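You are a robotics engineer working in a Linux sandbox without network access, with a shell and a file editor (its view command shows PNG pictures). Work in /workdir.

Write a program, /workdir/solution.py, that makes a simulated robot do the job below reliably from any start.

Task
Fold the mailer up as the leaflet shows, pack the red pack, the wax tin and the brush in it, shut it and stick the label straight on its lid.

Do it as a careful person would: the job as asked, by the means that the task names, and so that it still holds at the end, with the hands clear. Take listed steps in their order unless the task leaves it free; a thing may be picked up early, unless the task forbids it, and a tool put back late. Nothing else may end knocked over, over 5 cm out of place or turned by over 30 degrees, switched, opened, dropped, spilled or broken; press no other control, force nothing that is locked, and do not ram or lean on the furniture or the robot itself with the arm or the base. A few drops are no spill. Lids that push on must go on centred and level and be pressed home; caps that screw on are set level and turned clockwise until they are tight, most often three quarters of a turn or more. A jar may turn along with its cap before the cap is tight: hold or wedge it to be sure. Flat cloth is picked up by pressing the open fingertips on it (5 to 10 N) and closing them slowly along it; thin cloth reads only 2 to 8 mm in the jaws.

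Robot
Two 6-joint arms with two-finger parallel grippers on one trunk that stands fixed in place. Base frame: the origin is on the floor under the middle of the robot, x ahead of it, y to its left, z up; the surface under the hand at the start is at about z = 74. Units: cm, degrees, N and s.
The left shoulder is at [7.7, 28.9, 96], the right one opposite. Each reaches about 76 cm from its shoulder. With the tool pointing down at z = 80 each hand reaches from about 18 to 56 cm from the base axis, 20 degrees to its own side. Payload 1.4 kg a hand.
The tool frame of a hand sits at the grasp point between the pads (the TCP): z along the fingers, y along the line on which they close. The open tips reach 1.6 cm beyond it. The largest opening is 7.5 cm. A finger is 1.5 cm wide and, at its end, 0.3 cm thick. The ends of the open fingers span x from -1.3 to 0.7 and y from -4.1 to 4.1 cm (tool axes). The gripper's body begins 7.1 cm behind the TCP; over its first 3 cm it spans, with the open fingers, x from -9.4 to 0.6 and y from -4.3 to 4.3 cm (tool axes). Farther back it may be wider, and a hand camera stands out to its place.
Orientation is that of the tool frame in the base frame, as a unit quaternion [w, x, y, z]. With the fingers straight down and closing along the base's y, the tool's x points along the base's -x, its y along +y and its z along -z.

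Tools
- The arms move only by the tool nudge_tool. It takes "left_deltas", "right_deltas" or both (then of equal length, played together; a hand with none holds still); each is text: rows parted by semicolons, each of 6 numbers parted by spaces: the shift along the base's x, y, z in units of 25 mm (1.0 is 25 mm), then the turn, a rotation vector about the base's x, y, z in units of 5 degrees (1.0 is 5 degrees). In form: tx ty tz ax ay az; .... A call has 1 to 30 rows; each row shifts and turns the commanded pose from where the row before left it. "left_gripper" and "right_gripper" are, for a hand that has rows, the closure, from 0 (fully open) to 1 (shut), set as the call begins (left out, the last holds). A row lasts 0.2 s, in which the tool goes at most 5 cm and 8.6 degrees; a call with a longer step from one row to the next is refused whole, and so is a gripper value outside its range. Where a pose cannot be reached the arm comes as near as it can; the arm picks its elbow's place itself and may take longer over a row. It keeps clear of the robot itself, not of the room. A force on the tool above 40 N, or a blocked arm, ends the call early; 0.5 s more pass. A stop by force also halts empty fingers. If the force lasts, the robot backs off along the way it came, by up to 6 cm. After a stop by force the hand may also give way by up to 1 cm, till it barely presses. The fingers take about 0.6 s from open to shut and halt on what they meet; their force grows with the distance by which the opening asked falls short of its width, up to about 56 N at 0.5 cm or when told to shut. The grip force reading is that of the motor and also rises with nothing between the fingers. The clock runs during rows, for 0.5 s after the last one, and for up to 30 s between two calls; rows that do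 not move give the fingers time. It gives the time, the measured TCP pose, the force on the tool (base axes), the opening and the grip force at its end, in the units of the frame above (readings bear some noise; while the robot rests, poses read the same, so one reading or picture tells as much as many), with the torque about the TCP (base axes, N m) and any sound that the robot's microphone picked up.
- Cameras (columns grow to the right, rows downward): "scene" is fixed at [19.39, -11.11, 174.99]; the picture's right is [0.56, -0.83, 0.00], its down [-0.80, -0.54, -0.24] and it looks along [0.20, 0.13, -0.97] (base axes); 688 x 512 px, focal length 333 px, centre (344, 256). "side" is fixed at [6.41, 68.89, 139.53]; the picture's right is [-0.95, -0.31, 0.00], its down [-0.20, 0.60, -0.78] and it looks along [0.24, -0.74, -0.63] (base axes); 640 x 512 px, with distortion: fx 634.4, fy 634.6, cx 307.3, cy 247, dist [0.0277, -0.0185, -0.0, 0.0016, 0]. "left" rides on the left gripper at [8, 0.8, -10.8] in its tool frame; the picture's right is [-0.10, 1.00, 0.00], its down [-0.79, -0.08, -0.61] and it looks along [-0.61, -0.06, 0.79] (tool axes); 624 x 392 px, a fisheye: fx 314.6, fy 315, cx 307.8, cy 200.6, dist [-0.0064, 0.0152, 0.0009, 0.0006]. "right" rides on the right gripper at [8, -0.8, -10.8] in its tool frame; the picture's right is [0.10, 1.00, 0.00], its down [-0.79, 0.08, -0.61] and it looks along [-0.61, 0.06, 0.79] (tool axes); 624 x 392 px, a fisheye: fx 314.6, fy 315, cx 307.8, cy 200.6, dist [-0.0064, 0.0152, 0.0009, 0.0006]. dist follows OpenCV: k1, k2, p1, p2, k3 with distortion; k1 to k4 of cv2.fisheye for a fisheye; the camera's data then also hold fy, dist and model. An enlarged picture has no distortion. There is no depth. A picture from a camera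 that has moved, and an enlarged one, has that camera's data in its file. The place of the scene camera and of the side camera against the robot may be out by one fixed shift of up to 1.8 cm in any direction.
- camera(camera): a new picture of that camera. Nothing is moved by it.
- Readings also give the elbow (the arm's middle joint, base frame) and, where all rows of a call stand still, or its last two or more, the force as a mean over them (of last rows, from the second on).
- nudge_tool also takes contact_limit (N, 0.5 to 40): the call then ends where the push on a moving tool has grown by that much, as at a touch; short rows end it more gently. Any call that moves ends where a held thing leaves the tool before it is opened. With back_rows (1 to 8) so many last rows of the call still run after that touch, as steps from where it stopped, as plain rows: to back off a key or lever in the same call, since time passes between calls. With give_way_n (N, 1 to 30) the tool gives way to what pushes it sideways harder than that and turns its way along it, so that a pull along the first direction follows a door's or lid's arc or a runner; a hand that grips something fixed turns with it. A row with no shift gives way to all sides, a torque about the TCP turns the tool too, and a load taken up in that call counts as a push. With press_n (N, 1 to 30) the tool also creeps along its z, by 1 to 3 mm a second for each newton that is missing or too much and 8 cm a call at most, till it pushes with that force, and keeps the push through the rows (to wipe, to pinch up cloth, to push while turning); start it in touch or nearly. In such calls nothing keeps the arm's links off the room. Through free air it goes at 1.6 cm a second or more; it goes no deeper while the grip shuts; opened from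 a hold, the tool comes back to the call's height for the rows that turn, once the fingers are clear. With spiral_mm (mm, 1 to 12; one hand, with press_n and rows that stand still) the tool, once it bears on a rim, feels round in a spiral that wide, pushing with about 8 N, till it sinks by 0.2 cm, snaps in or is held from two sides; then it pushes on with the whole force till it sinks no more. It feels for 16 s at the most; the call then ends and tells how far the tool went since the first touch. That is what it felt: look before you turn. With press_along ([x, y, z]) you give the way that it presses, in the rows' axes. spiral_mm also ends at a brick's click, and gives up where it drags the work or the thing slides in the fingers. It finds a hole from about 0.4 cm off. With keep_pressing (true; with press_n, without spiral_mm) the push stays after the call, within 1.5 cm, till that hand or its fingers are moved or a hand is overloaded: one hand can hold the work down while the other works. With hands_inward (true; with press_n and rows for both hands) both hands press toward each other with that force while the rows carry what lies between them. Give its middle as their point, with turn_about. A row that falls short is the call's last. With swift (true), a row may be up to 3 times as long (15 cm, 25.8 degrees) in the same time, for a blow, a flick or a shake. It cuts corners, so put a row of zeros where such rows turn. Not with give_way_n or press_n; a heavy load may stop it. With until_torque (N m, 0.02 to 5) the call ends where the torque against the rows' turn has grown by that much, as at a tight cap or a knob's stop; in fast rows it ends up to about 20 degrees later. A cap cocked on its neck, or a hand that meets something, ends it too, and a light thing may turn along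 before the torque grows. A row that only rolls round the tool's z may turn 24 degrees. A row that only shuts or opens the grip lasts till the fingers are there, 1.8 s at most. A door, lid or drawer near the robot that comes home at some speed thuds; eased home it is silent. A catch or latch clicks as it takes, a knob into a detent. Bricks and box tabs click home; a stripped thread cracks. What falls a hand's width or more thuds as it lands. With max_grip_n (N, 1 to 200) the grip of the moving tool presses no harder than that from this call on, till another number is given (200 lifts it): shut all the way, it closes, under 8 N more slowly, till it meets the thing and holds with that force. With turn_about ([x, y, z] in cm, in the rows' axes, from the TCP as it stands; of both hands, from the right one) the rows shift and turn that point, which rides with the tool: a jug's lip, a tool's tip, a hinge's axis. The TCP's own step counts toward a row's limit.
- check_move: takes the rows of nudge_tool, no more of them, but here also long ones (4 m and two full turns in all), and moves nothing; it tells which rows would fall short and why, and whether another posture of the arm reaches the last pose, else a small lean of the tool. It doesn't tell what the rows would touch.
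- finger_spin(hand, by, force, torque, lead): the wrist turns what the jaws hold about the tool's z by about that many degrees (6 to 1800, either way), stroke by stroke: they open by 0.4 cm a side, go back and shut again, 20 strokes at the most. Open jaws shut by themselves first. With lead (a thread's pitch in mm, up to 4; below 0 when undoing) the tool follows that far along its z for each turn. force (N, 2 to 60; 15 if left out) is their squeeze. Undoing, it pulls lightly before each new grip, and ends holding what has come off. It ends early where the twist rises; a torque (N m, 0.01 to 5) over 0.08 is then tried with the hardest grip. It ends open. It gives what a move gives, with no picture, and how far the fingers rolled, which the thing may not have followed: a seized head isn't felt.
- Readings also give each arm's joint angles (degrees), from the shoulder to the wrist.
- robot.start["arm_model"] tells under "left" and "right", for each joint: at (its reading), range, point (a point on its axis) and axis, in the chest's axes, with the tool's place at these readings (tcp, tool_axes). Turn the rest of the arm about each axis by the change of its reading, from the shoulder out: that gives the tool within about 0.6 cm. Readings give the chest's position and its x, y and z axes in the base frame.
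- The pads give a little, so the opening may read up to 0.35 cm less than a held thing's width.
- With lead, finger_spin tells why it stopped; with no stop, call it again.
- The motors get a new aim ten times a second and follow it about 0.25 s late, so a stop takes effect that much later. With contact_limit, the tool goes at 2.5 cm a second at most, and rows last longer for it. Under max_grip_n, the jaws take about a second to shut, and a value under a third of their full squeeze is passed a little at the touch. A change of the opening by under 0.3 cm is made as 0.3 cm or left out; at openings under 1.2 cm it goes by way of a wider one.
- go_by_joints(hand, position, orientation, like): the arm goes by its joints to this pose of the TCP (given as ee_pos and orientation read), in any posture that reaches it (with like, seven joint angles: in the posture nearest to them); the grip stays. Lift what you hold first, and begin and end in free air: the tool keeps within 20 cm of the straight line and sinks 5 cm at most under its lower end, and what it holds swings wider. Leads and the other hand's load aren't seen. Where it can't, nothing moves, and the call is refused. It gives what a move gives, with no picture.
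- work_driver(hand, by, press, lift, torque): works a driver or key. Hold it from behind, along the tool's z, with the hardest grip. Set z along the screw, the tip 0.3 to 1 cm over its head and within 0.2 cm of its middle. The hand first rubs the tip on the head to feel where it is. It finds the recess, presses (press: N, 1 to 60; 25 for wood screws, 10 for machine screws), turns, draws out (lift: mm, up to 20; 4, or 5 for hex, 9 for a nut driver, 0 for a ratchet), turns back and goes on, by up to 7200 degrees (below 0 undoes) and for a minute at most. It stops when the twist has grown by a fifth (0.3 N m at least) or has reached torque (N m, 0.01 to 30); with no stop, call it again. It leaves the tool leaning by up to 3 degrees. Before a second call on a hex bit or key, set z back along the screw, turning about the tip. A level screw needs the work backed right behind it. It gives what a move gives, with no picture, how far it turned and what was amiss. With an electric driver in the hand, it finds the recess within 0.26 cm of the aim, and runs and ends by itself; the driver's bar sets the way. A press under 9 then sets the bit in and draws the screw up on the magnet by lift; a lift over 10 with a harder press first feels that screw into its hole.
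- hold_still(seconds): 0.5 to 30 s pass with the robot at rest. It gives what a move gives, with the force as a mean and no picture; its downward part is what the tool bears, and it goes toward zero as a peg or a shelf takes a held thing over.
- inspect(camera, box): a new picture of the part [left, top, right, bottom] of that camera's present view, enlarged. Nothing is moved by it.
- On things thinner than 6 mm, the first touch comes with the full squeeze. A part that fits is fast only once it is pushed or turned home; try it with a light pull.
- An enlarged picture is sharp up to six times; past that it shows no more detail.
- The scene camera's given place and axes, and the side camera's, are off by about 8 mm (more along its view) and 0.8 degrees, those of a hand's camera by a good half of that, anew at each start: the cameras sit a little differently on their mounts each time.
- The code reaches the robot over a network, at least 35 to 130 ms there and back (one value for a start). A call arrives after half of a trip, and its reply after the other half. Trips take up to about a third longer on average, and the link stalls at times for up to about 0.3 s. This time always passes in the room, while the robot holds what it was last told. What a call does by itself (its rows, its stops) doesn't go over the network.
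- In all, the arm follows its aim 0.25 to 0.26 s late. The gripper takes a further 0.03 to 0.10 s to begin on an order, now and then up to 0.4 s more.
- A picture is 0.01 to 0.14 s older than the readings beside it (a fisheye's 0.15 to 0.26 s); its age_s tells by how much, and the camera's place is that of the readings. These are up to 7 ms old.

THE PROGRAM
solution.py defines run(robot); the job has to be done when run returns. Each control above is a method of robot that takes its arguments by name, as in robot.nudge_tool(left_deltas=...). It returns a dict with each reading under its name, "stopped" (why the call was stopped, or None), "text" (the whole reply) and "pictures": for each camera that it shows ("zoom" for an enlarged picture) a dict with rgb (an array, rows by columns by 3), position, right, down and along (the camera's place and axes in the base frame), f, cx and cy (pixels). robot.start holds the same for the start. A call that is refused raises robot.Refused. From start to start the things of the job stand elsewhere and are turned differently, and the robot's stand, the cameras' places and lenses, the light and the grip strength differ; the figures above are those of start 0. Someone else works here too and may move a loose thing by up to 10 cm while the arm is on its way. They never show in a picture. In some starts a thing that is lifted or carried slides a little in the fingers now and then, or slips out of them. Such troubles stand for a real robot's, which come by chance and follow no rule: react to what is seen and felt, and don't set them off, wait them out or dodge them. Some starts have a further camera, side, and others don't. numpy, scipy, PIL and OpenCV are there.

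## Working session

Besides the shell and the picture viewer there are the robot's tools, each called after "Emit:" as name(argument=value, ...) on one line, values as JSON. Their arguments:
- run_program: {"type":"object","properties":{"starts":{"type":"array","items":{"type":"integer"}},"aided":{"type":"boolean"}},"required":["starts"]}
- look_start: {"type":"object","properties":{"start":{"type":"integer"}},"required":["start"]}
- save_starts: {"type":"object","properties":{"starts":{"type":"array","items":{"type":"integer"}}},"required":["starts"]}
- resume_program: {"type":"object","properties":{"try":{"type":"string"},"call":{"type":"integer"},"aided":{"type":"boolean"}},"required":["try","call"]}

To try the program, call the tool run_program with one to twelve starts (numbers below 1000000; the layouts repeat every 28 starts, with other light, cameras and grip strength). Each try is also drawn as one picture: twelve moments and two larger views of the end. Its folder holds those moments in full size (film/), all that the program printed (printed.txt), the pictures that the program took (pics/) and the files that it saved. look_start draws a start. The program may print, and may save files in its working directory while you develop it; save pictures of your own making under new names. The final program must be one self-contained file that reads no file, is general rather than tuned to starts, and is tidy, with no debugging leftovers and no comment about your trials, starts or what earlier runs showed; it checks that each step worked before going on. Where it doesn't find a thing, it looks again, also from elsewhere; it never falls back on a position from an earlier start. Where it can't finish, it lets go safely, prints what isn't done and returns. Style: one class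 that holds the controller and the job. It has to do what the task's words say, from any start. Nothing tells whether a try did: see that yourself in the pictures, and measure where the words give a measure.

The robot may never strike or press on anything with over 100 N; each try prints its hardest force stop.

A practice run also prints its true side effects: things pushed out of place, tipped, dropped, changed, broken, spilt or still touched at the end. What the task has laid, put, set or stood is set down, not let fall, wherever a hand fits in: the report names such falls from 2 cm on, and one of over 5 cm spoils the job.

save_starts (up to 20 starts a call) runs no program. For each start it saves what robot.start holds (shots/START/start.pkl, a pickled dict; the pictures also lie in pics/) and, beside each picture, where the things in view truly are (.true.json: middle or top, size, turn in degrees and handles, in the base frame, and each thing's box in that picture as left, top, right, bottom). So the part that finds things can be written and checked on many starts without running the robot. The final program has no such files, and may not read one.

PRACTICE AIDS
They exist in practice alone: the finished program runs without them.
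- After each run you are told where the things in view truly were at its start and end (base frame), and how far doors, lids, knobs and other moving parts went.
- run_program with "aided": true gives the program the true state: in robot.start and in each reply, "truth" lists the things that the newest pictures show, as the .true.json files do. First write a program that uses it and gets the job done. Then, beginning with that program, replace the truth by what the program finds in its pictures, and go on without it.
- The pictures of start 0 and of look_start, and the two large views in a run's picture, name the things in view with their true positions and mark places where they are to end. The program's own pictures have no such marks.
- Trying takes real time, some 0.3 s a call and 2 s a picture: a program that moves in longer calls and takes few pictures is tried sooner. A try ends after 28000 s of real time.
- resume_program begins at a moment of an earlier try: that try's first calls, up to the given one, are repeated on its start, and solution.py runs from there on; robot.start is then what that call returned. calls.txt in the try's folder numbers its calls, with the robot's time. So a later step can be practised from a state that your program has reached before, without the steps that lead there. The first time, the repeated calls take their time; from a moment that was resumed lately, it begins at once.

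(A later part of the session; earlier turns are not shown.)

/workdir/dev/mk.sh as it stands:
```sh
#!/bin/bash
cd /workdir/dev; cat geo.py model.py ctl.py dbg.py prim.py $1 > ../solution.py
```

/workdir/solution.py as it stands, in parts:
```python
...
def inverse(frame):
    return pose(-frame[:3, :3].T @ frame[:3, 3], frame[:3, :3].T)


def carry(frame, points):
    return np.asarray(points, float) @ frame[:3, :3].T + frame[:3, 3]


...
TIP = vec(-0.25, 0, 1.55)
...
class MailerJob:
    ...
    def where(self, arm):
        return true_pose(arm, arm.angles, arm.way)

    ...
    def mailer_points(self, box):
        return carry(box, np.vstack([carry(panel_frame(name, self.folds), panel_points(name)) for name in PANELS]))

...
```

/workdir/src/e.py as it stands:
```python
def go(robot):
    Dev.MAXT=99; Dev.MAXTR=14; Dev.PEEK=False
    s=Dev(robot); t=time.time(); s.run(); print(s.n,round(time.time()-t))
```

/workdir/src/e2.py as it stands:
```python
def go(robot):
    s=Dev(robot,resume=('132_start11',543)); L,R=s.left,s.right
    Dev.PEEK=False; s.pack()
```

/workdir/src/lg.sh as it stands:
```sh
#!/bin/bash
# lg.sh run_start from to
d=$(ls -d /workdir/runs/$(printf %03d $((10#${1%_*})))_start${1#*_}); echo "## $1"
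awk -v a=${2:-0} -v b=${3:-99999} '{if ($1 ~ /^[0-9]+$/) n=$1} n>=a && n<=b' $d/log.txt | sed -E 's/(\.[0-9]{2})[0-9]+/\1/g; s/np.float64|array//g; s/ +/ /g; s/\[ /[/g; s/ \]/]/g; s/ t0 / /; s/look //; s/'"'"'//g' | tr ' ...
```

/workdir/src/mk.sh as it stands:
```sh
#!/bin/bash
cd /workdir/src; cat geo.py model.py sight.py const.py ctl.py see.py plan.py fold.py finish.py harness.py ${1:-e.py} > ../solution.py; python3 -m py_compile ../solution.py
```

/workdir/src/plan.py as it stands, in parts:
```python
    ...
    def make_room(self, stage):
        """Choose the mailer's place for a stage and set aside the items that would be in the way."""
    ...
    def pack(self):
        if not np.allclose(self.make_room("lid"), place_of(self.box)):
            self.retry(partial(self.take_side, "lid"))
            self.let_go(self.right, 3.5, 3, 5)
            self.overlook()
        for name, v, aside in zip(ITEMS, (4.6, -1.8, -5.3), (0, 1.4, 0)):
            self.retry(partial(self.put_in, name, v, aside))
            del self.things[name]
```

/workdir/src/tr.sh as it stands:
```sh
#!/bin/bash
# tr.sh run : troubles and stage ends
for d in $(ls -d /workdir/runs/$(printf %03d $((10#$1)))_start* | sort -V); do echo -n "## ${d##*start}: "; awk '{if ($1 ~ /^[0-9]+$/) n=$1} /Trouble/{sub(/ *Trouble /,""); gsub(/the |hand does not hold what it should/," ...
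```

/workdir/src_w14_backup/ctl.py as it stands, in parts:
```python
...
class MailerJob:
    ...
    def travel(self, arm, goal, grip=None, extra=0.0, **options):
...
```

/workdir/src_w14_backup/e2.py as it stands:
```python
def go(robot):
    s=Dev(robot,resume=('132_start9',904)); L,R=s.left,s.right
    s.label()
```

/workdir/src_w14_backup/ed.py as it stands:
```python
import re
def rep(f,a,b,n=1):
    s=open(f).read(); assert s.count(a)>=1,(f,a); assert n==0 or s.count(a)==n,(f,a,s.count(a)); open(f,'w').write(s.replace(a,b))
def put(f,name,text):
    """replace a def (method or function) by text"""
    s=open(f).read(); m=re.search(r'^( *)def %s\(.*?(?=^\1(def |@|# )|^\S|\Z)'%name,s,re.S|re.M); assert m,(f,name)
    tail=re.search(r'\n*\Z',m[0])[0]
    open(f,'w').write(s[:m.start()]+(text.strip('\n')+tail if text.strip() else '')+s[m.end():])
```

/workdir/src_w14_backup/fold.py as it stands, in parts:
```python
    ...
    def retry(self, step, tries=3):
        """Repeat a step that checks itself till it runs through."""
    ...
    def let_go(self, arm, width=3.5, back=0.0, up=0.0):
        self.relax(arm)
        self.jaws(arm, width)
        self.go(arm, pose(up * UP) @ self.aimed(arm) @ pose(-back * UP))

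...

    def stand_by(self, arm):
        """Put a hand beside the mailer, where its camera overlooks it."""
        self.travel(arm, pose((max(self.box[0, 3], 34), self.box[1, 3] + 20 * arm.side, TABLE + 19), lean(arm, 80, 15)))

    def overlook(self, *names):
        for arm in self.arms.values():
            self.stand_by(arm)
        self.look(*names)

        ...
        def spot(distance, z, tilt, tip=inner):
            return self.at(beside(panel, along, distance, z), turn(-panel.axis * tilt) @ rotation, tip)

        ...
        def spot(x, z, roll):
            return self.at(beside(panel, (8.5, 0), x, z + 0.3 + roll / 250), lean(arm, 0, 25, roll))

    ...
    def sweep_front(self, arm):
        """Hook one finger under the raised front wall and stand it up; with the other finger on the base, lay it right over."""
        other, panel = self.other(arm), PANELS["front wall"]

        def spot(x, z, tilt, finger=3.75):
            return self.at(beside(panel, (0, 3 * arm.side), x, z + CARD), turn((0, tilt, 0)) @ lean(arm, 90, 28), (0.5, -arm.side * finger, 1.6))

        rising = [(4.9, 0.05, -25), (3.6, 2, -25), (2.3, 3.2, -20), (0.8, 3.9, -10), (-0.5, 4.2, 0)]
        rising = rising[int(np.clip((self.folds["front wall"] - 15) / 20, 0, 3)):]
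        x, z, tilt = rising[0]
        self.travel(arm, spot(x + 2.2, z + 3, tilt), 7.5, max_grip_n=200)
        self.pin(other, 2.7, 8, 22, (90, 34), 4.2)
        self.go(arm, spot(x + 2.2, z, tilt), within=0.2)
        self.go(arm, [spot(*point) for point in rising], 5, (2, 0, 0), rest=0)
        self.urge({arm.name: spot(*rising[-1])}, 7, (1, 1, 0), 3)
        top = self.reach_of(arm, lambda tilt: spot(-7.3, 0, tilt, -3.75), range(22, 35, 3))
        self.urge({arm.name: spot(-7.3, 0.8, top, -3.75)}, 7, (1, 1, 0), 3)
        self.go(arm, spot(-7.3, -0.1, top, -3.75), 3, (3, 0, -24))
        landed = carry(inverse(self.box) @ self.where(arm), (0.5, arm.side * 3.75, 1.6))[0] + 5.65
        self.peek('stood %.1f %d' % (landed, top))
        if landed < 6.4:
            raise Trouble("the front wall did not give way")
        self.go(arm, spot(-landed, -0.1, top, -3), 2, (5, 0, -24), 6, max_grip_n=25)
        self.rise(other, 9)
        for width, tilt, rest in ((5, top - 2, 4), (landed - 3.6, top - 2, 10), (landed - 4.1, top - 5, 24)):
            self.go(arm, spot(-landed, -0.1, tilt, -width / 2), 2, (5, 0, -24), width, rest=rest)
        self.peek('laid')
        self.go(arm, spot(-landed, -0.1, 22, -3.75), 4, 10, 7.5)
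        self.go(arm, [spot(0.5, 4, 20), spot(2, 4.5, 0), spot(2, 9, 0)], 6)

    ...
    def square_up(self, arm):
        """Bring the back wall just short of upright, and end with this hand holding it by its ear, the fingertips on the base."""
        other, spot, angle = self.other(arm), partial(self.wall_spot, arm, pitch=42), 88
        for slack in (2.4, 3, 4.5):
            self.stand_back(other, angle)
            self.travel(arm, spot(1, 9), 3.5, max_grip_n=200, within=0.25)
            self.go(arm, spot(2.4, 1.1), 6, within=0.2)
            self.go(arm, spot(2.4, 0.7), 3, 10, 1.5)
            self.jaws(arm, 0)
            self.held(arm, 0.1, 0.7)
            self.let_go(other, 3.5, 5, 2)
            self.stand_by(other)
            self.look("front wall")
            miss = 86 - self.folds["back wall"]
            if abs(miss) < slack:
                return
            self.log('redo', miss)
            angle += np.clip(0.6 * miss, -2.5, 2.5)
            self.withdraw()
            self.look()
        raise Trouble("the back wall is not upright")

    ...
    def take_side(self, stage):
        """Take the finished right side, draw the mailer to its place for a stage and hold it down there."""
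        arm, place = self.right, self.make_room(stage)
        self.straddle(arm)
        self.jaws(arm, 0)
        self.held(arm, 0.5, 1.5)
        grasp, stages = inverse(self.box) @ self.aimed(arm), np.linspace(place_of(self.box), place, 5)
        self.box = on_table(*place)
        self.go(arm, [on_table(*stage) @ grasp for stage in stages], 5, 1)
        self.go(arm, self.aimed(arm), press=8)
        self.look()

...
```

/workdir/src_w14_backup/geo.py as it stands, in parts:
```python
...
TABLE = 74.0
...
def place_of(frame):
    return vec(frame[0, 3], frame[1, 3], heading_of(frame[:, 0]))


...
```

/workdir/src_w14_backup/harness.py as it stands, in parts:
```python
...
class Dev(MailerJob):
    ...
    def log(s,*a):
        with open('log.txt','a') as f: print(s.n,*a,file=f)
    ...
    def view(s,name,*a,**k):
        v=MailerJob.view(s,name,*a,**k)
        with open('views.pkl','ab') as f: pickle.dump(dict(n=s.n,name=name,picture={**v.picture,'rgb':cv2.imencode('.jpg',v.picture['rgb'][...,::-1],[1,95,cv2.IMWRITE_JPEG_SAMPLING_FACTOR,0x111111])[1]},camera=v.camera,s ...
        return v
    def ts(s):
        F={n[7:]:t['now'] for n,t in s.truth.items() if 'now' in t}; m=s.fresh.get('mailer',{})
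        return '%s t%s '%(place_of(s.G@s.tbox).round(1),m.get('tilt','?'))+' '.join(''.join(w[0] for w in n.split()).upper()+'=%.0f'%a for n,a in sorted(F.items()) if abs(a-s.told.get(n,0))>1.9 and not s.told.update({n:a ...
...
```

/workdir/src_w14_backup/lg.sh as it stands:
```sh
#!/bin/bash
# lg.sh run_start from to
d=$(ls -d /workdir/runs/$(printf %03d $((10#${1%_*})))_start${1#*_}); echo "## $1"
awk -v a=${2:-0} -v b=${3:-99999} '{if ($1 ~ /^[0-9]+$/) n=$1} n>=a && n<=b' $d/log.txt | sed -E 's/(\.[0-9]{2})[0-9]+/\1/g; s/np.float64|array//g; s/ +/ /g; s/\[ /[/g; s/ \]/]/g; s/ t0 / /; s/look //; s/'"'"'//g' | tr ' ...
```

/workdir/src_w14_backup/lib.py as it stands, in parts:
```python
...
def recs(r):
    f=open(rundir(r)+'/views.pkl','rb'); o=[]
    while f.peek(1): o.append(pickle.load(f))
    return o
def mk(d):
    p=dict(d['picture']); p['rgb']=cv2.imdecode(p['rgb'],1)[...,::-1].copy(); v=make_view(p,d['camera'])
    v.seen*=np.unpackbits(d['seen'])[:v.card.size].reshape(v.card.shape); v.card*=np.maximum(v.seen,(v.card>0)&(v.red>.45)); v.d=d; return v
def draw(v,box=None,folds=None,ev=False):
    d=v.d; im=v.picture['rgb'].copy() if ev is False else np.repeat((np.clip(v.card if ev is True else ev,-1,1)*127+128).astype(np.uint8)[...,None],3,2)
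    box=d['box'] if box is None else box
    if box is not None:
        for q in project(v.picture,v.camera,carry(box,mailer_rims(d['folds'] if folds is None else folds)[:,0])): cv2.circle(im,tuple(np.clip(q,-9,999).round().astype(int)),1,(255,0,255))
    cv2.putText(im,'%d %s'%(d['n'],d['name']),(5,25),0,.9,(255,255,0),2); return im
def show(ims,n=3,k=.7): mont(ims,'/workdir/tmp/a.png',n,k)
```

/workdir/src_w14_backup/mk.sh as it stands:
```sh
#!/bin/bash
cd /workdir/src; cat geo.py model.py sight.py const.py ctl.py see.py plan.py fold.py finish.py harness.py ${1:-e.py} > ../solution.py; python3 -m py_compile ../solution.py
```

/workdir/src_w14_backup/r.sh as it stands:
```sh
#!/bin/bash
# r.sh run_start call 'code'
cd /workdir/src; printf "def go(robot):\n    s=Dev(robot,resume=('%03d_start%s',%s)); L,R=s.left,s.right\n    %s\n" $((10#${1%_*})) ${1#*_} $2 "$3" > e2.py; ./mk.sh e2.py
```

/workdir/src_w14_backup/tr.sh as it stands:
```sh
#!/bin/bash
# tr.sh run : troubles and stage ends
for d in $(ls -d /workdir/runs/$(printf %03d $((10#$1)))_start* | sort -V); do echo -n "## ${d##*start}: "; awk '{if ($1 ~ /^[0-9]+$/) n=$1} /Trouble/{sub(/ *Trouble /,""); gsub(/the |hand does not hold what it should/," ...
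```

```bash
cd /workdir/src; ./tr.sh 135; ./lg.sh 135_29 590 630; ./lg.sh 135_51 85 640
```

```text
## 29: 63 MEASURING|89 FINDING|601 FOLDING|612 right hand out of reach, approached as far as ar..send|612 STOP 57.0 136.0 [run pack let_go go move]|618 right hand out of reach, approached as far as ar..send|618 STOP 37.0 135.0 [withdraw <lambda> let_go go move]|
## 30: 63 MEASURING|89 FINDING|433 no clear way for left arm to [30. 16. 85.] travel|641 FOLDING|712 PACKING|820 SHUTTING|887 LABELLING|
## 31:  left arm cannot reach [51. 10. 87.] travel| right arm cannot reach [52. 5. 87.] travel|59 MEASURING|85 FINDING|473 FOLDING|537 PACKING|646 SHUTTING|715 LABELLING|
## 32:  right arm cannot reach [46. 3. 87.] travel|61 MEASURING|87 FINDING|486 FOLDING|559 PACKING|671 SHUTTING|757 LABELLING|
## 34:  left arm cannot reach [52. 8. 87.] travel| right arm cannot reach [51. 0. 87.] travel|59 MEASURING|85 FINDING|260 stopped in row 7 (left hand): force on tool pass..send|270 STOP 99.0 132.0 [insist step sweep_front go move]|305 stopped in row 6 (right hand): force on tool pas..send|321 STOP 98.0 26.0 [insist step sweep_front go move]|529 FOLDING|607 PACKING|719 SHUTTING|786 LABELLING|
## 37: 63 MEASURING|89 FINDING|608 FOLDING|679 PACKING|792 SHUTTING|870 LABELLING|
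## 39:  right arm cannot reach [49. 0. 87.] travel|61 MEASURING|87 FINDING|483 FOLDING|551 PACKING|660 SHUTTING|729 LABELLING|
## 40: 63 MEASURING|89 FINDING|370 stopped in row 1 (left hand): force on tool pass..send|377 STOP 127.0 128.0 [retry fold_right_side square_up jaws move]|515 FOLDING|596 PACKING|703 SHUTTING|769 LABELLING|
## 45: 63 MEASURING|89 FINDING|336 stopped in row 5 (right hand): force on tool pas..send|350 STOP 102.0 28.0 [insist step sweep_front go move]|547 FOLDING|627 PACKING|736 SHUTTING|805 LABELLING|
## 46: 63 MEASURING|89 FINDING|119 right carry_item|674 FOLDING|793 PACKING|900 SHUTTING|902 stopped in row 2 (left hand): force on tool pass..send|910 STOP 144.0 103.0 [retry fetch_label take_label go move]|987 LABELLING|
## 48:  right arm cannot reach [47. 7. 87.] travel|61 MEASURING|87 FINDING|422 stopped in row 1 (left hand): force on tool pass..send|428 STOP 130.0 125.0 [retry fold_right_side square_up jaws move]|573 FOLDING|641 PACKING|748 SHUTTING|820 LABELLING|
## 51: 63 MEASURING|89 FINDING|486 no clear way for left arm to [43. 8. 77.] travel|501 no clear way for left arm to [43. 8. 77.] travel|541 front wall is not folded fold_front_wall|552 left take_ear|572 left take_ear|592 left take_ear|614 left take_ear|625 left front ear is not folded fold_front_ear|
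## 135_29
594 [39.5 -24.4 8.] LIW=97 LOW=90 LWT=82|601 [39.5 -24.4 8.] |601 DONE folding the mailer|604 held right 0.87|605 SHORT arm can row 23 (row 23: the arm would meet the other arm; short by 0.9 cm and 0.0 degrees)|609 [38.6 -7.1 1.] |612 SHORT e arm can row 1 (row 1: the arm would meet the other arm; short by 2.6 cm and 2.0 degrees)| Trouble right hand out of reach, approached as far as the arm can row 1 (row 1: the arm would meet the other send|612 STOP 57.0 136.0 [run, pack, let_go, go, move]|618 SHORT e arm can row 3 (row 3: the arm would meet the other arm; short by 1.5 cm and 0.0 degrees)| Trouble right hand out of reach, approached as far as the arm can row 3 (row 3: the arm would meet the other send|618 STOP 37.0 135.0 [withdraw, <lambda>, let_go, go, move]|
## 135_51
89 DONE finding the things|93 there red pack 0.93 [-0.1 -0.1]|95 table [-0.1 0.1 -0.2]|98 held right 4.41|105 held right 4.41|112 there wax tin 0.74 [-0.2 0.1]|114 table [-0.4 -0.2 -0.3]|117 held right 4.9|123 held right 4.9|139 slid [31. -1.3 0.]|144 [32.1 -0.7 2.8] |152 touch -0.75 -0.74 0.21|153 nip left back ear -0.68|162 [31.9 -0.5 1.8] LBE=13|175 [31.9 -0.5 0.8] LBE=92|183 touch -0.75 -0.75 0.21|184 nip right back ear -0.75|193 [31.6 -1. 2.8] RBE=15|207 [31.6 -0.9 2.8] RBE=92 RBE?88/92|215 [31.6 -0.9 2.8] |218 level 19.88|218 held left 0.21|227 [31.3 -0.8 3.8] BW=18 LBE=88|240 slid [35. 0.88 0.]|245 [35.6 0.8 -0.2] |253 [35.6 0.8 -0.2] |257 level 33.65|257 held right 0.21|266 [35.9 0.6 0.8] BW=33 RBE=88|279 slid [40. -3.3 0.]|284 [41.1 -2.6 0.8] |292 touch -0.75 -0.47 0.19|294 touch -0.97 -0.83 0.18|295 nip front wall -0.71|304 [41.1 -2.6 0.8] BW=31 FW=3|314 slid [35.7 2.3 0.]|319 [37.6 1.9 0.8] |327 [37.6 1.9 0.8] |330 level 43.24|330 held right 0.21|339 [37.8 1.8 0.8] BW=39|352 slid [40.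 -3.3 0.]|357 [41.6 -2.5 0.8] |362 there brush 0.78 [-0.2 -0.5]|364 table [-0.3 -0.1 -0.3]|367 held right 3.29|374 held right 3.29|383 touch -1.0 -0.80 0.21|384 nip front wall -0.74|393 [42.2 -2.7 1.8] BW=36|400 touch -0.5 -0.24 0.15|402 touch -0.70 -0.42 0.19|403 nip front wall -0.38|412 [42.4 -2.6 2.8] FW=8|419 touch -0.75 -0.62 0.16|420 nip front wall -0.54|429 [43. -2.6 3.8] FW=16|439 slid [38.7 -1.19 0.]|444 [40.4 -1.6 1.8] |470 [42.4 -3.2 6.8] FW=81 LBE=92|481 slid [38.7 -0.7 0.]|486 [40.7 -1.3 1.8] | Trouble no clear way for the left arm to [43. 8. 77.] travel|501 [40.7 -1.3 1.8] | Trouble no clear way for the left arm to [43. 8. 77.] travel|514 [40.7 -1.3 1.8] |541 [32.6 -4.1 4.8] t23 BW=23 FW=79 LBE=24 L=6 ERR [-0.5 -0.1 -0.6] FW?65/79 LBE?89/24| Trouble the front wall is not folded fold_front_wall|549 [32.1 -4.1 4.8] L=0 s0.83 BW?33/23 LBE?89/24|552 level 55.85|552 held left 0.0| Trouble the left hand does not hold what it should take_ear|563 [32.8 -4.1 4.8] t24 ERR [-0.6 -0.1 -0.3] LBE?89/24|569 [32.2 -4.2 4.8] LBE?89/24|572 level 46.90|572 held left 0.0| Trouble the left hand does not hold what it should take_ear|583 [32.9 -4.1 4.8] t25 ERR [-0.5 -0. -0.] LBE?89/24|589 [32.3 -4.2 4.8] LBE?89/24|592 level 43.48|592 held left 0.0| Trouble the left hand does not hold what it should take_ear|603 [33. -4.2 5.8] t23 ERR [-0.5 0. -0.8] LBE?89/24|609 [32.5 -4.2 5.8] LBE?89/24|614 level 42.11|614 held left 0.0| Trouble the left hand does not hold what it should take_ear|625 [33.2 -4.2 5.8] t24 ERR [-0.5 0. -0.4] LBE?89/24| Trouble the left front ear is not folded fold_front_ear|
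```

```bash
cd /workdir/src; python3 - <<'E'
from lib import *
ims=[]
for d in recs('135_51'):
    if d['n'] in (484,485,486,539,540,541):
        ims.append(draw(mk(d)))
        if d['name']=='right': print(d['n'],place_of(d['box']),{k:place_of(v) for k,v in d['things'].items()},{k:round(v) for k,v in d['folds'].items() if abs(v)>3}, {k:(t['centre'],t['yaw']) for k,t in d['truth'].items() if 'leaf' in k})
show(ims,3,.62)
E
```

```text
486 [38.7 -0.7  0. ] {'label feeder': array([31.94, 36.94, 12.5 ]), 'leaflet': array([63.32, -4.38, 12.5 ]), 'red pack': array([ 52.  , -42.  , -14.62]), 'wax tin': array([ 56., -30.,   0.]), 'brush': array([ 64.  , -42.  , -11.69])} {'front wall': 80, 'back wall': 34, 'left back ear': 87, 'right back ear': 88} {'mailer leaflet': ([72.9, -3.9, 87.3], -79.0)}
541 [40.54 -1.37  1.01] {'label feeder': array([31.94, 36.94, 12.5 ]), 'leaflet': array([63.32, -4.38, 12.5 ]), 'red pack': array([ 52.  , -42.  , -14.62]), 'wax tin': array([ 56., -30.,   0.]), 'brush': array([ 64.  , -42.  , -11.69])} {'front wall': 80, 'back wall': 33, 'left back ear': 89, 'right back ear': 88} {'mailer leaflet': ([72.9, -3.9, 87.3], -79.0)}
```

View /workdir/tmp/a.png

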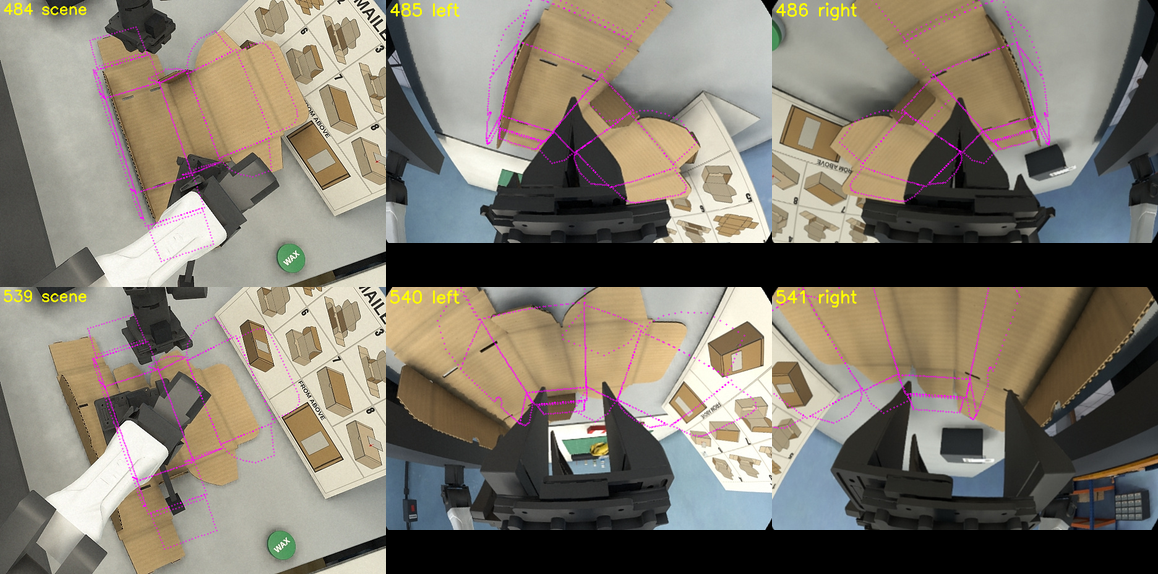

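```bash
cd /workdir/src; cat >> harness.py <<'E'
def trace(s,cams=('scene',)):
    snd=s.send
    def f(orders,*a,**k):
        try: snd(orders,*a,**k)
        finally:
            s.fresh={}
            for c in cams: s.view(c,s.mailer_points(s.box))
            s.log([x.lineno for x in traceback.extract_stack() if x.name not in('f','play','move','go','urge','settle','jaws','travel','rise')][-1],s.ts(),*['%s%s'%(h[0],carry(inverse(s.box)@s.where(s.arms[h]),TIP).round(1)) for h in orders])
    s.send=f
E
./r.sh 135_51 514 'Dev.PEEK=False; trace(s); s.stand_by(R); s.sweep_front(R) if 0 else None; s.fold_front_wall()'; sed -i 's/s.stand_by(R); s.sweep_front(R) if 0 else None; s.fold_front_wall()/s.stand_by(L); s.sweep_front(R); s.look("front wall")/' e2.py; ./mk.sh e2.py; grep -n "def sweep_front" ../solution.py
```

```text
1431:    def sweep_front(self, arm):
```

Emit:
resume_program(try="135_start51", call=514, aided=true)

```text
start 51: the program ran to its end; ended at 921 s after 51 calls; force stops 0; side effects: none; picture: runs/136_start51/film.png
truly, at the start (base frame, cm): mailer middle [29.3, 5.1, 74.1], turned -56.0 degrees; red pack middle [31.7, -28.9, 74.8], turned -30.0 degrees; mailer inside top [29.7, 5.3, 74.3], turned -56.0 degrees; wax tin middle [52.5, -10.0, 74.8], turned 54.0 degrees; brush middle [52.7, -21.7, 74.9], turned 120.0 degrees; label middle [29.0, 35.7, 81.5], turned -79.0 degrees; mailer back wall middle [36.6, 10.1, 74.1], turned to -0.0 degrees (shut 90.0, open 0.0); mailer left back ear middle [29.7, 19.9, 74.1], turned to 0.0 degrees (shut 90.0, open 0.0); mailer left outer wall middle [22.0, 15.8, 74.1], turned to -0.0 degrees (shut 90.0, open 0.0); mailer left wall top middle [20.0, 18.7, 74.1], turned to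 0.0 degrees (shut 90.0, open 0.0); mailer lid middle [43.7, 15.0, 74.1], turned to -0.0 degrees (shut 90.0, open 0.0); mailer left lid wing middle [37.5, 24.1, 74.1], turned to 0.0 degrees (shut 90.0, open 0.0); mailer right front ear middle [29.0, -9.7, 74.1], turned to -0.0 degrees (shut 90.0, open 0.0); mailer front wall middle [22.1, 0.2, 74.1], turned to 0.0 degrees (shut 90.0, open 0.0); mailer left inner wall middle [18.1, 21.5, 74.1], turned to 0.0 degrees (shut 90.0, open 0.0); mailer left front ear middle [15.4, 10.1, 74.1], turned to -0.0 degrees (shut 90.0, open 0.0)
truly, at the end (base frame, cm): mailer middle [34.3, -4.4, 75.9], turned -81.0 degrees; red pack middle [51.4, -42.4, 74.8], turned -106.0 degrees; mailer inside top [34.7, -4.4, 75.9], turned -81.0 degrees; wax tin middle [56.6, -30.6, 74.8], turned 20.0 degrees; brush middle [64.2, -42.3, 74.9], turned 77.0 degrees; label middle [29.0, 35.7, 81.5], turned -79.0 degrees; mailer front wall middle [29.4, -5.1, 80.8], turned to 80.3 degrees (shut 90.0, open 0.0); mailer left back ear middle [40.8, 8.5, 75.2], turned to 23.8 degrees (shut 90.0, open 0.0); mailer left lid wing middle [49.6, 9.1, 74.2], turned to 0.1 degrees (shut 90.0, open 0.0); mailer back wall middle [42.7, -3.1, 74.2], turned to 17.9 degrees (shut 90.0, open 0.0); mailer right back ear middle [44.0, -12.6, 76.7], turned to 87.8 degrees (shut 90.0, open 0.0); mailer right front ear middle [31.2, -17.0, 80.7], turned to -0.3 degrees (shut 90.0, open 0.0); mailer right outer wall middle [36.2, -17.3, 76.0], turned to 1.1 degrees (shut 90.0, open 0.0); mailer left outer wall middle [32.4, 8.4, 76.0], turned to 1.1 degrees (shut 90.0, open 0.0); mailer left wall top middle [31.9, 11.9, 76.1], turned to 0.6 degrees (shut 90.0, open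 0.0); mailer left front ear middle [27.6, 6.7, 80.7], turned to -1.4 degrees (shut 90.0, open 0.0)
truly, parts that move: mailer back wall turns from 90 (shut) to 0 (open) degrees: -0 at the start, -0 to 82.1 on the way, 17.9 at the end; mailer left back ear turns from 90 (shut) to 0 (open) degrees: 0 at the start, -0.1 to 166.6 on the way, 23.8 at the end; mailer left outer wall turns from 90 (shut) to 0 (open) degrees: -0 at the start, -0 to 3 on the way, 1.1 at the end; mailer left wall top turns from 90 (shut) to 0 (open) degrees: 0 at the start, 0 to 0.7 on the way, 0.6 at the end; mailer lid turns from 90 (shut) to 0 (open) degrees: -0 at the start, -0.5 to 8.4 on the way, 8.2 at the end; mailer left lid wing turns from 90 (shut) to 0 (open) degrees: 0 at the start, -0.2 to 0.1 on the way, 0.1 at the end; mailer right front ear turns from 90 (shut) to 0 (open) degrees: -0 at the start, -7.5 to 0.5 on the way, -0.3 at the end; mailer front wall turns from 90 (shut) to 0 (open) degrees: 0 at the start, 0 to 139.1 on the way, 80.3 at the end
{'nudge_tool': 54.7, 'inspect': 12.9, 'camera': 1.3} 4
```

```bash
cd /workdir/src; ./lg.sh 136_51
```

```text
## 136_51
516 1314 [40.7 -1.3 1.8] l[0.6 19.3 17.7]|518 1441 [40.7 -1.3 1.8] r[-5. -2.3 8.4]|520 1351 [36.2 -2.2 -3.2] t19 BW=33 FW=93 LBE=57 l[4.7 8.1 2.9]|522 1352 [35.5 -2.4 -0.2] t21 BW=22 FW=98 LBE=-0 LOW=2 l[3.5 9. 0.2]|524 1443 [35.1 -2.4 -0.2] t5 BW=6 FW=108 r[-6.2 -2.6 5.1]|526 1443 [35.1 -2.4 -0.2] t4 FW=113 r[-6. -2.5 4.9]|528 1443 [35.1 -2.4 -0.2] t5 FW=119 r[-5.6 -2.5 5.]|530 1443 [35.1 -2.4 -0.2] t5 r[-5.5 -2.6 4.9]|532 1444 [35.9 -2.8 2.8] t13 BW=13 FW=136 LFE=-3 r[-3.1 -3. 4.7]|534 1445 [35.9 -2.8 2.8] t13 r[-3. -2.9 4.8]|536 1445 [36. -2.8 2.8] t15 BW=15 RFE=-3 r[-2.1 -2.6 5.3]|538 1445 [36. -2.8 2.8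] t16 FW=139 LFE=-6 RFE=-5 r[-1.7 -2.3 5.5]|540 1447 [36.1 -2.8 2.8] t20 BW=20 FW=83 L=8 r[3.3 -1.1 3.5]|542 1447 [36.1 -2.8 2.8] t20 r[1.8 -1.8 3.8]|544 1447 [36.1 -2.8 2.8] t20 r[-0. -2.7 3.9]|546 1448 [36.1 -2.8 2.8] t18 ROW=2 r[0.3 -3.1 1.8]|548 1453 [36.1 -2.8 2.8] t18 BW=18 r[1.2 -3.1 1.4]|550 1454 [36.1 -2.8 2.8] t18 l[4. 9. 0.9]|552 1454 [36.1 -2.8 2.8] t18 LBE=24 l[3.7 9.2 9.9]|554 1456 [36.1 -2.8 2.8] t18 r[1.6 -3.3 1.2]|556 1456 [36.1 -2.8 2.8] t18 r[1.5 -3.3 1.4]|558 1456 [36.1 -2.8 2.8] t18 r[1.6 -3.4 1.2]|560 1458 [36.1 -2.8 2.8] t18 RFE=-0 r[-0.2 -3.1 1.8]|562 1459 [33.7 -4. 9.8] t18 FW=80 LFE=-1 r[-3.8 -2.4 9.7]|565 [33.7 -4. 9.8] t18 LBE?89/24|
```

```bash
cd /workdir/src; cat > p_.py <<'E'
from ed import *
rep('fold.py','''        self.travel(arm, spot(x + 2.2, z + 3, tilt), 7.5, max_grip_n=200)
''','''        self.travel(arm, spot(7.1, z + 3, -25), 7.5, max_grip_n=200)
''')
rep('fold.py','''        self.go(arm, spot(x + 2.2, z, tilt), within=0.2)
''','''        self.go(arm, [spot(x + 2.2, z + 3, tilt), spot(x + 2.2, z, tilt)], within=0.2)
''')
rep('fold.py','def stand_by(self, arm):','def stand_by(self, arm, farther=0.0):')
rep('fold.py','self.box[1, 3] + 20 * arm.side, TABLE + 19)','self.box[1, 3] + (20 + farther) * arm.side, TABLE + 19)')
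rep('fold.py','''        arm, place = self.right, self.make_room(stage)
''','''        arm, place = self.right, self.make_room(stage)
        self.stand_by(self.left, max(0, place[1] - self.box[1, 3]))
''')
rep('plan.py','''        if not np.allclose(self.make_room("lid"), place_of(self.box)):
            self.retry(partial(self.take_side, "lid"))
            self.let_go(self.right, 3.5, 3, 5)
            self.overlook()
''','''        def draw_near():
            if not np.allclose(self.make_room("lid"), place_of(self.box)):
                self.take_side("lid")
                self.let_go(self.right, 3.5, 3, 5)
                self.overlook()

        self.retry(draw_near)
''')
rep('fold.py','self.go(arm, spot(2.4, 0.7), 3, 10, 1.5)','self.go(arm, spot(2.4, 0.7), 3, 8, 1.5)')
E
python3 p_.py; ./lg.sh 135_34 235 360; ./lg.sh 135_45 310 365; ./lg.sh 135_40 355 400;  ./lg.sh 135_46 895 925; ./lg.sh 135_30 420 450
```

```text
## 135_34
240 [40.1 3.2 -3.8] FW=5|248 touch -1.0 -0.70 0.17|250 touch -1.23 -1.01 0.16|251 nip front wall -0.77|260 [40.5 3. -4.8] FW=17| Trouble stopped in row 7 (left hand): the force on the tool passed its limit at 43 N (the readings are from send|270 STOP 99.0 132.0 [insist, step, sweep_front, go, move]|281 [41.3 3. -5.8] |305 [42.1 2.2 -0.8] FW=69 LFE=-9 RFE=-9| Trouble stopped in row 6 (right hand): the force on the tool passed its limit at 42 N (the readings are from send|321 STOP 98.0 26.0 [insist, step, sweep_front, go, move]|332 [44.7 2.3 2.2] FW=86|339 slid [38.7 3.64 0.]|344 [40.5 3.5 1.2] |350 held right 0.23|355 held left 0.51|
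## 135_45
310 [41.5 2.4 -3.] FW=19|336 [41.4 1.7 -1.] FW=70 LFE=-13 RFE=-13| Trouble stopped in row 5 (right hand): the force on the tool passed its limit at 42 N (the readings are from send|350 STOP 102.0 28.0 [insist, step, sweep_front, go, move]|361 [42.9 0.7 2.] FW=88|
## 135_40
357 [42.5 1.1 2.4] BW=42 LBE=88|363 level 38.0|363 held right 0.22|370 [41.7 0.9 4.4] BW=88 RBE=89|370 miss 88 0| Trouble stopped in row 1 (left hand): the force on the tool passed its limit at 40 N (the readings are from send|377 STOP 127.0 128.0 [retry, fold_right_side, square_up, jaws, move]|388 [41. 0.8 4.4] BW=42 LBE=90 LFE=91|394 [41. 0.8 4.4] |400 level 52.04|400 held left 0.22|
## 135_46
897 [41. -6. 1.1] L=91 RLW=103 TF=88|900 [41. -6. 1.1] |900 DONE shutting it|902 label plan left 1 -7.5 50 40 [41.02 -6.09 0.61]| Trouble stopped in row 2 (left hand): the force on the tool passed its limit at 40 N (the readings are from send|910 STOP 144.0 103.0 [retry, fetch_label, take_label, go, move]|921 [41. -6. 1.1] |923 label plan left 1 -7.5 50 40 [40.99 -6.08 0.66]|
## 135_30
433 [41. 2.2 0.4] FW=87 LFE=-11 RFE=-11| Trouble no clear way for the left arm to [30. 16. 85.] travel|445 [41. 2.2 0.4] |449 held right 0.24|
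```

```bash
cd /workdir/src; ./mk.sh
```

```text
(no output)
```

Emit:
run_program(starts=[57,79,28,33,36,41,42,44,49,50,52,55], aided=true)

```text
start 57: the program ran to its end; ended at 1836 s after 1029 calls; force stops 0; side effects: none; picture: runs/137_start57/film.png
truly, at the start (base frame, cm): mailer middle [26.6, -4.7, 74.1], turned -121.0 degrees; red pack middle [24.3, -34.8, 74.8], turned -85.0 degrees; mailer inside top [27.0, -4.9, 74.3], turned -121.0 degrees; wax tin middle [34.0, -39.0, 74.8], turned -96.0 degrees; brush middle [49.6, -31.2, 74.9], turned 109.0 degrees; label middle [43.6, 18.7, 81.5], turned -90.0 degrees; mailer left outer wall middle [33.3, 6.5, 74.1], turned to -0.0 degrees (shut 90.0, open 0.0); mailer left front ear middle [25.3, 10.1, 74.1], turned to -0.0 degrees (shut 90.0, open 0.0); mailer front wall middle [19.1, -0.2, 74.1], turned to 0.0 degrees (shut 90.0, open 0.0); mailer left wall top middle [35.1, 9.5, 74.1], turned to 0.0 degrees (shut 90.0, open 0.0); mailer left back ear middle [40.2, 1.2, 74.1], turned to 0.0 degrees (shut 90.0, open 0.0); mailer left inner wall middle [36.8, 12.4, 74.1], turned to 0.0 degrees (shut 90.0, open 0.0); mailer back wall middle [34.2, -9.2, 74.1], turned to -0.0 degrees (shut 90.0, open 0.0); mailer right front ear middle [13.0, -10.5, 74.1], turned to -0.0 degrees (shut 90.0, open 0.0); mailer right outer wall middle [20.0, -15.8, 74.1], turned to -0.0 degrees (shut 90.0, open 0.0); mailer left lid wing middle [47.3, -4.2, 74.1], turned to 0.0 degrees (shut 90.0, open 0.0)
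truly, at the end (base frame, cm): mailer middle [41.0, -4.1, 74.1], turned -87.0 degrees; red pack middle [41.1, 1.2, 75.1], turned -84.0 degrees; mailer inside top [41.4, -4.0, 74.3], turned -87.0 degrees; wax tin middle [41.9, -3.5, 75.1], turned -7.0 degrees; brush middle [41.4, -8.8, 75.2], turned 92.0 degrees; label middle [40.8, -4.0, 80.4], turned -88.0 degrees; mailer right wall top middle [41.5, -13.6, 80.5], turned to 82.3 degrees (shut 90.0, open 0.0); mailer right outer wall middle [41.5, -13.9, 77.3], turned to 89.6 degrees (shut 90.0, open 0.0); mailer right inner wall middle [41.5, -13.2, 77.4], turned to 97.0 degrees (shut 90.0, open 0.0); label feeder middle [47.7, 18.7, 77.7], turned -90.0 degrees; mailer right lid wing middle [41.5, -12.2, 78.0], turned to 103.2 degrees (shut 90.0, open 0.0); mailer right back ear middle [44.6, -13.4, 77.1], turned to 89.5 degrees (shut 90.0, open 0.0); mailer lid middle [41.1, -4.1, 80.2], turned to 91.2 degrees (shut 90.0, open 0.0); mailer front wall middle [35.3, -4.3, 77.3], turned to 89.2 degrees (shut 90.0, open 0.0); mailer tuck flap middle [35.6, -4.3, 77.2], turned to 88.4 degrees (shut 90.0, open 0.0); mailer left wall top middle [40.6, 5.5, 80.4], turned to 92.7 degrees (shut 90.0, open 0.0)
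truly, parts that move: mailer left outer wall turns from 90 (shut) to 0 (open) degrees: -0 at the start, -0 to 90.4 on the way, 89.6 at the end; mailer left front ear turns from 90 (shut) to 0 (open) degrees: -0 at the start, -28.8 to 172 on the way, 89.5 at the end; mailer front wall turns from 90 (shut) to 0 (open) degrees: 0 at the start, 0 to 147.4 on the way, 89.2 at the end; mailer left wall top turns from 90 (shut) to 0 (open) degrees: 0 at the start, -0.1 to 99 on the way, 92.7 at the end; mailer left back ear turns from 90 (shut) to 0 (open) degrees: 0 at the start, 0 to 169.3 on the way, 89.5 at the end; mailer left inner wall turns from 90 (shut) to 0 (open) degrees: 0 at the start, 0 to 107.8 on the way, 86.6 at the end; mailer back wall turns from 90 (shut) to 0 (open) degrees: -0 at the start, -0 to 91.2 on the way, 91.2 at the end; mailer right front ear turns from 90 (shut) to 0 (open) degrees: -0 at the start, -28.8 to 172 on the way, 89.5 at the end
1029 2471
{'nudge_tool': 2126.0, 'camera': 129.7, 'inspect': 34.1, 'go_by_joints': 86.2, 'tr': 1} 77

start 79: the program ran to its end; ended at 1605 s after 941 calls; force stops 0; side effects: none; picture: runs/137_start79/film.png
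truly, at the start (base frame, cm): mailer middle [29.3, 5.1, 74.1], turned -56.0 degrees; red pack middle [31.7, -28.9, 74.8], turned -30.0 degrees; mailer inside top [29.7, 5.3, 74.3], turned -56.0 degrees; wax tin middle [52.5, -10.0, 74.8], turned 54.0 degrees; brush middle [52.7, -21.7, 74.9], turned 120.0 degrees; label middle [29.0, 35.7, 81.5], turned -79.0 degrees; mailer right inner wall middle [40.6, -11.3, 74.1], turned to 0.0 degrees (shut 90.0, open 0.0); mailer right front ear middle [29.0, -9.7, 74.1], turned to -0.0 degrees (shut 90.0, open 0.0); mailer right wall top middle [38.7, -8.5, 74.1], turned to 0.0 degrees (shut 90.0, open 0.0); mailer right outer wall middle [36.7, -5.6, 74.1], turned to -0.0 degrees (shut 90.0, open 0.0); mailer left back ear middle [29.7, 19.9, 74.1], turned to 0.0 degrees (shut 90.0, open 0.0); mailer left outer wall middle [22.0, 15.8, 74.1], turned to -0.0 degrees (shut 90.0, open 0.0); mailer back wall middle [36.6, 10.1, 74.1], turned to -0.0 degrees (shut 90.0, open 0.0); mailer left wall top middle [20.0, 18.7, 74.1], turned to 0.0 degrees (shut 90.0, open 0.0); mailer left lid wing middle [37.5, 24.1, 74.1], turned to 0.0 degrees (shut 90.0, open 0.0); mailer right back ear middle [43.3, 0.1, 74.1], turned to 0.0 degrees (shut 90.0, open 0.0)
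truly, at the end (base frame, cm): mailer middle [42.0, -6.4, 74.1], turned -90.0 degrees; red pack middle [42.2, -1.2, 75.1], turned -91.0 degrees; mailer inside top [42.4, -6.4, 74.3], turned -90.0 degrees; wax tin middle [41.9, -6.0, 75.1], turned 46.0 degrees; brush middle [42.2, -11.3, 75.2], turned 90.0 degrees; label middle [41.8, -6.4, 80.4], turned -90.0 degrees; label feeder middle [33.0, 36.5, 77.7], turned -79.0 degrees; mailer right wall top middle [42.0, -15.9, 80.5], turned to 81.6 degrees (shut 90.0, open 0.0); mailer right front ear middle [38.8, -15.9, 77.2], turned to 89.5 degrees (shut 90.0, open 0.0); mailer right outer wall middle [42.0, -16.2, 77.3], turned to 89.6 degrees (shut 90.0, open 0.0); mailer right inner wall middle [42.0, -15.5, 77.5], turned to 97.7 degrees (shut 90.0, open 0.0); mailer right lid wing middle [42.1, -14.5, 78.0], turned to 103.3 degrees (shut 90.0, open 0.0); mailer right back ear middle [45.1, -15.9, 77.1], turned to 89.5 degrees (shut 90.0, open 0.0); mailer lid middle [42.0, -6.4, 80.2], turned to 91.3 degrees (shut 90.0, open 0.0); mailer front wall middle [36.3, -6.4, 77.3], turned to 89.3 degrees (shut 90.0, open 0.0); mailer tuck flap middle [36.6, -6.4, 77.2], turned to 88.3 degrees (shut 90.0, open 0.0)
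truly, parts that move: mailer right inner wall turns from 90 (shut) to 0 (open) degrees: 0 at the start, 0 to 100.3 on the way, 97.7 at the end; mailer right front ear turns from 90 (shut) to 0 (open) degrees: -0 at the start, -23.6 to 172 on the way, 89.5 at the end; mailer right wall top turns from 90 (shut) to 0 (open) degrees: 0 at the start, 0 to 99.4 on the way, 81.6 at the end; mailer right outer wall turns from 90 (shut) to 0 (open) degrees: -0 at the start, -0 to 90.5 on the way, 89.6 at the end; mailer left back ear turns from 90 (shut) to 0 (open) degrees: 0 at the start, 0 to 171.1 on the way, 89.5 at the end; mailer left outer wall turns from 90 (shut) to 0 (open) degrees: -0 at the start, -0.1 to 90.4 on the way, 89.6 at the end; mailer back wall turns from 90 (shut) to 0 (open) degrees: -0 at the start, -0 to 91.8 on the way, 91.1 at the end; mailer left wall top turns from 90 (shut) to 0 (open) degrees: 0 at the start, 0 to 98.8 on the way, 80.3 at the end
941 1993
{'nudge_tool': 1689.7, 'camera': 134.3, 'inspect': 32.0, 'go_by_joints': 52.5, 'tr': 1} 66

start 28: the program ran to its end; ended at 1670 s after 938 calls; force stops 0; side effects: none; picture: runs/137_start28/film.png
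truly, at the start (base frame, cm): mailer middle [31.3, 2.7, 74.1], turned -82.0 degrees; red pack middle [22.1, -24.4, 74.8], turned 34.0 degrees; mailer inside top [31.7, 2.7, 74.3], turned -82.0 degrees; wax tin middle [34.6, -27.1, 74.8], turned -168.0 degrees; brush middle [54.7, -16.7, 74.9], turned -5.0 degrees; label middle [38.3, 32.6, 81.5], turned -88.0 degrees; mailer right inner wall middle [34.1, -17.0, 74.1], turned to 0.0 degrees (shut 90.0, open 0.0); mailer front wall middle [22.6, 1.5, 74.1], turned to 0.0 degrees (shut 90.0, open 0.0); mailer left front ear middle [21.1, 13.3, 74.1], turned to -0.0 degrees (shut 90.0, open 0.0); mailer right wall top middle [33.6, -13.6, 74.1], turned to 0.0 degrees (shut 90.0, open 0.0); mailer left outer wall middle [29.5, 15.6, 74.1], turned to -0.0 degrees (shut 90.0, open 0.0); mailer right outer wall middle [33.1, -10.2, 74.1], turned to -0.0 degrees (shut 90.0, open 0.0); mailer left wall top middle [29.0, 19.0, 74.1], turned to 0.0 degrees (shut 90.0, open 0.0); mailer back wall middle [40.1, 3.9, 74.1], turned to -0.0 degrees (shut 90.0, open 0.0); mailer right front ear middle [24.4, -10.4, 74.1], turned to -0.0 degrees (shut 90.0, open 0.0); mailer left back ear middle [38.2, 15.8, 74.1], turned to 0.0 degrees (shut 90.0, open 0.0)
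truly, at the end (base frame, cm): mailer middle [41.9, -5.8, 74.1], turned -89.0 degrees; mailer inside top [42.3, -5.8, 74.3], turned -89.0 degrees; wax tin middle [42.0, -5.2, 75.1], turned 112.0 degrees; brush middle [41.5, -10.6, 75.2], turned -90.0 degrees; label middle [42.4, -5.5, 80.4], turned -90.0 degrees; label feeder middle [42.3, 32.7, 77.7], turned -88.0 degrees; mailer right wall top middle [42.1, -15.4, 80.5], turned to 85.9 degrees (shut 90.0, open 0.0); mailer right front ear middle [38.9, -15.4, 77.2], turned to 89.5 degrees (shut 90.0, open 0.0); mailer right outer wall middle [42.1, -15.7, 77.3], turned to 89.6 degrees (shut 90.0, open 0.0); mailer right inner wall middle [42.1, -15.0, 77.4], turned to 93.4 degrees (shut 90.0, open 0.0); mailer right lid wing middle [42.1, -14.0, 78.0], turned to 103.2 degrees (shut 90.0, open 0.0); mailer right back ear middle [45.2, -15.3, 77.1], turned to 89.5 degrees (shut 90.0, open 0.0); mailer lid middle [42.0, -5.8, 80.2], turned to 91.2 degrees (shut 90.0, open 0.0); mailer front wall middle [36.2, -5.9, 77.3], turned to 89.2 degrees (shut 90.0, open 0.0); mailer tuck flap middle [36.5, -5.9, 77.2], turned to 88.4 degrees (shut 90.0, open 0.0); mailer back wall middle [47.5, -5.8, 77.3], turned to 91.2 degrees (shut 90.0, open 0.0)
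truly, parts that move: mailer right inner wall turns from 90 (shut) to 0 (open) degrees: 0 at the start, 0 to 102.1 on the way, 93.4 at the end; mailer front wall turns from 90 (shut) to 0 (open) degrees: 0 at the start, 0 to 147 on the way, 89.2 at the end; mailer left front ear turns from 90 (shut) to 0 (open) degrees: -0 at the start, -27.9 to 172 on the way, 89.5 at the end; mailer right wall top turns from 90 (shut) to 0 (open) degrees: 0 at the start, 0 to 99.3 on the way, 85.9 at the end; mailer left outer wall turns from 90 (shut) to 0 (open) degrees: -0 at the start, -0 to 90.4 on the way, 89.6 at the end; mailer right outer wall turns from 90 (shut) to 0 (open) degrees: -0 at the start, -0.1 to 90.5 on the way, 89.6 at the end; mailer left wall top turns from 90 (shut) to 0 (open) degrees: 0 at the start, 0 to 98.7 on the way, 83.9 at the end; mailer back wall turns from 90 (shut) to 0 (open) degrees: -0 at the start, -0 to 92.4 on the way, 91.2 at the end
938 2046
{'nudge_tool': 1733.3, 'camera': 133.1, 'inspect': 34.3, 'go_by_joints': 59.8} 65

start 33: the program ran to its end; ended at 1398 s after 801 calls; force stops 0; side effects: none; picture: runs/137_start33/film.png
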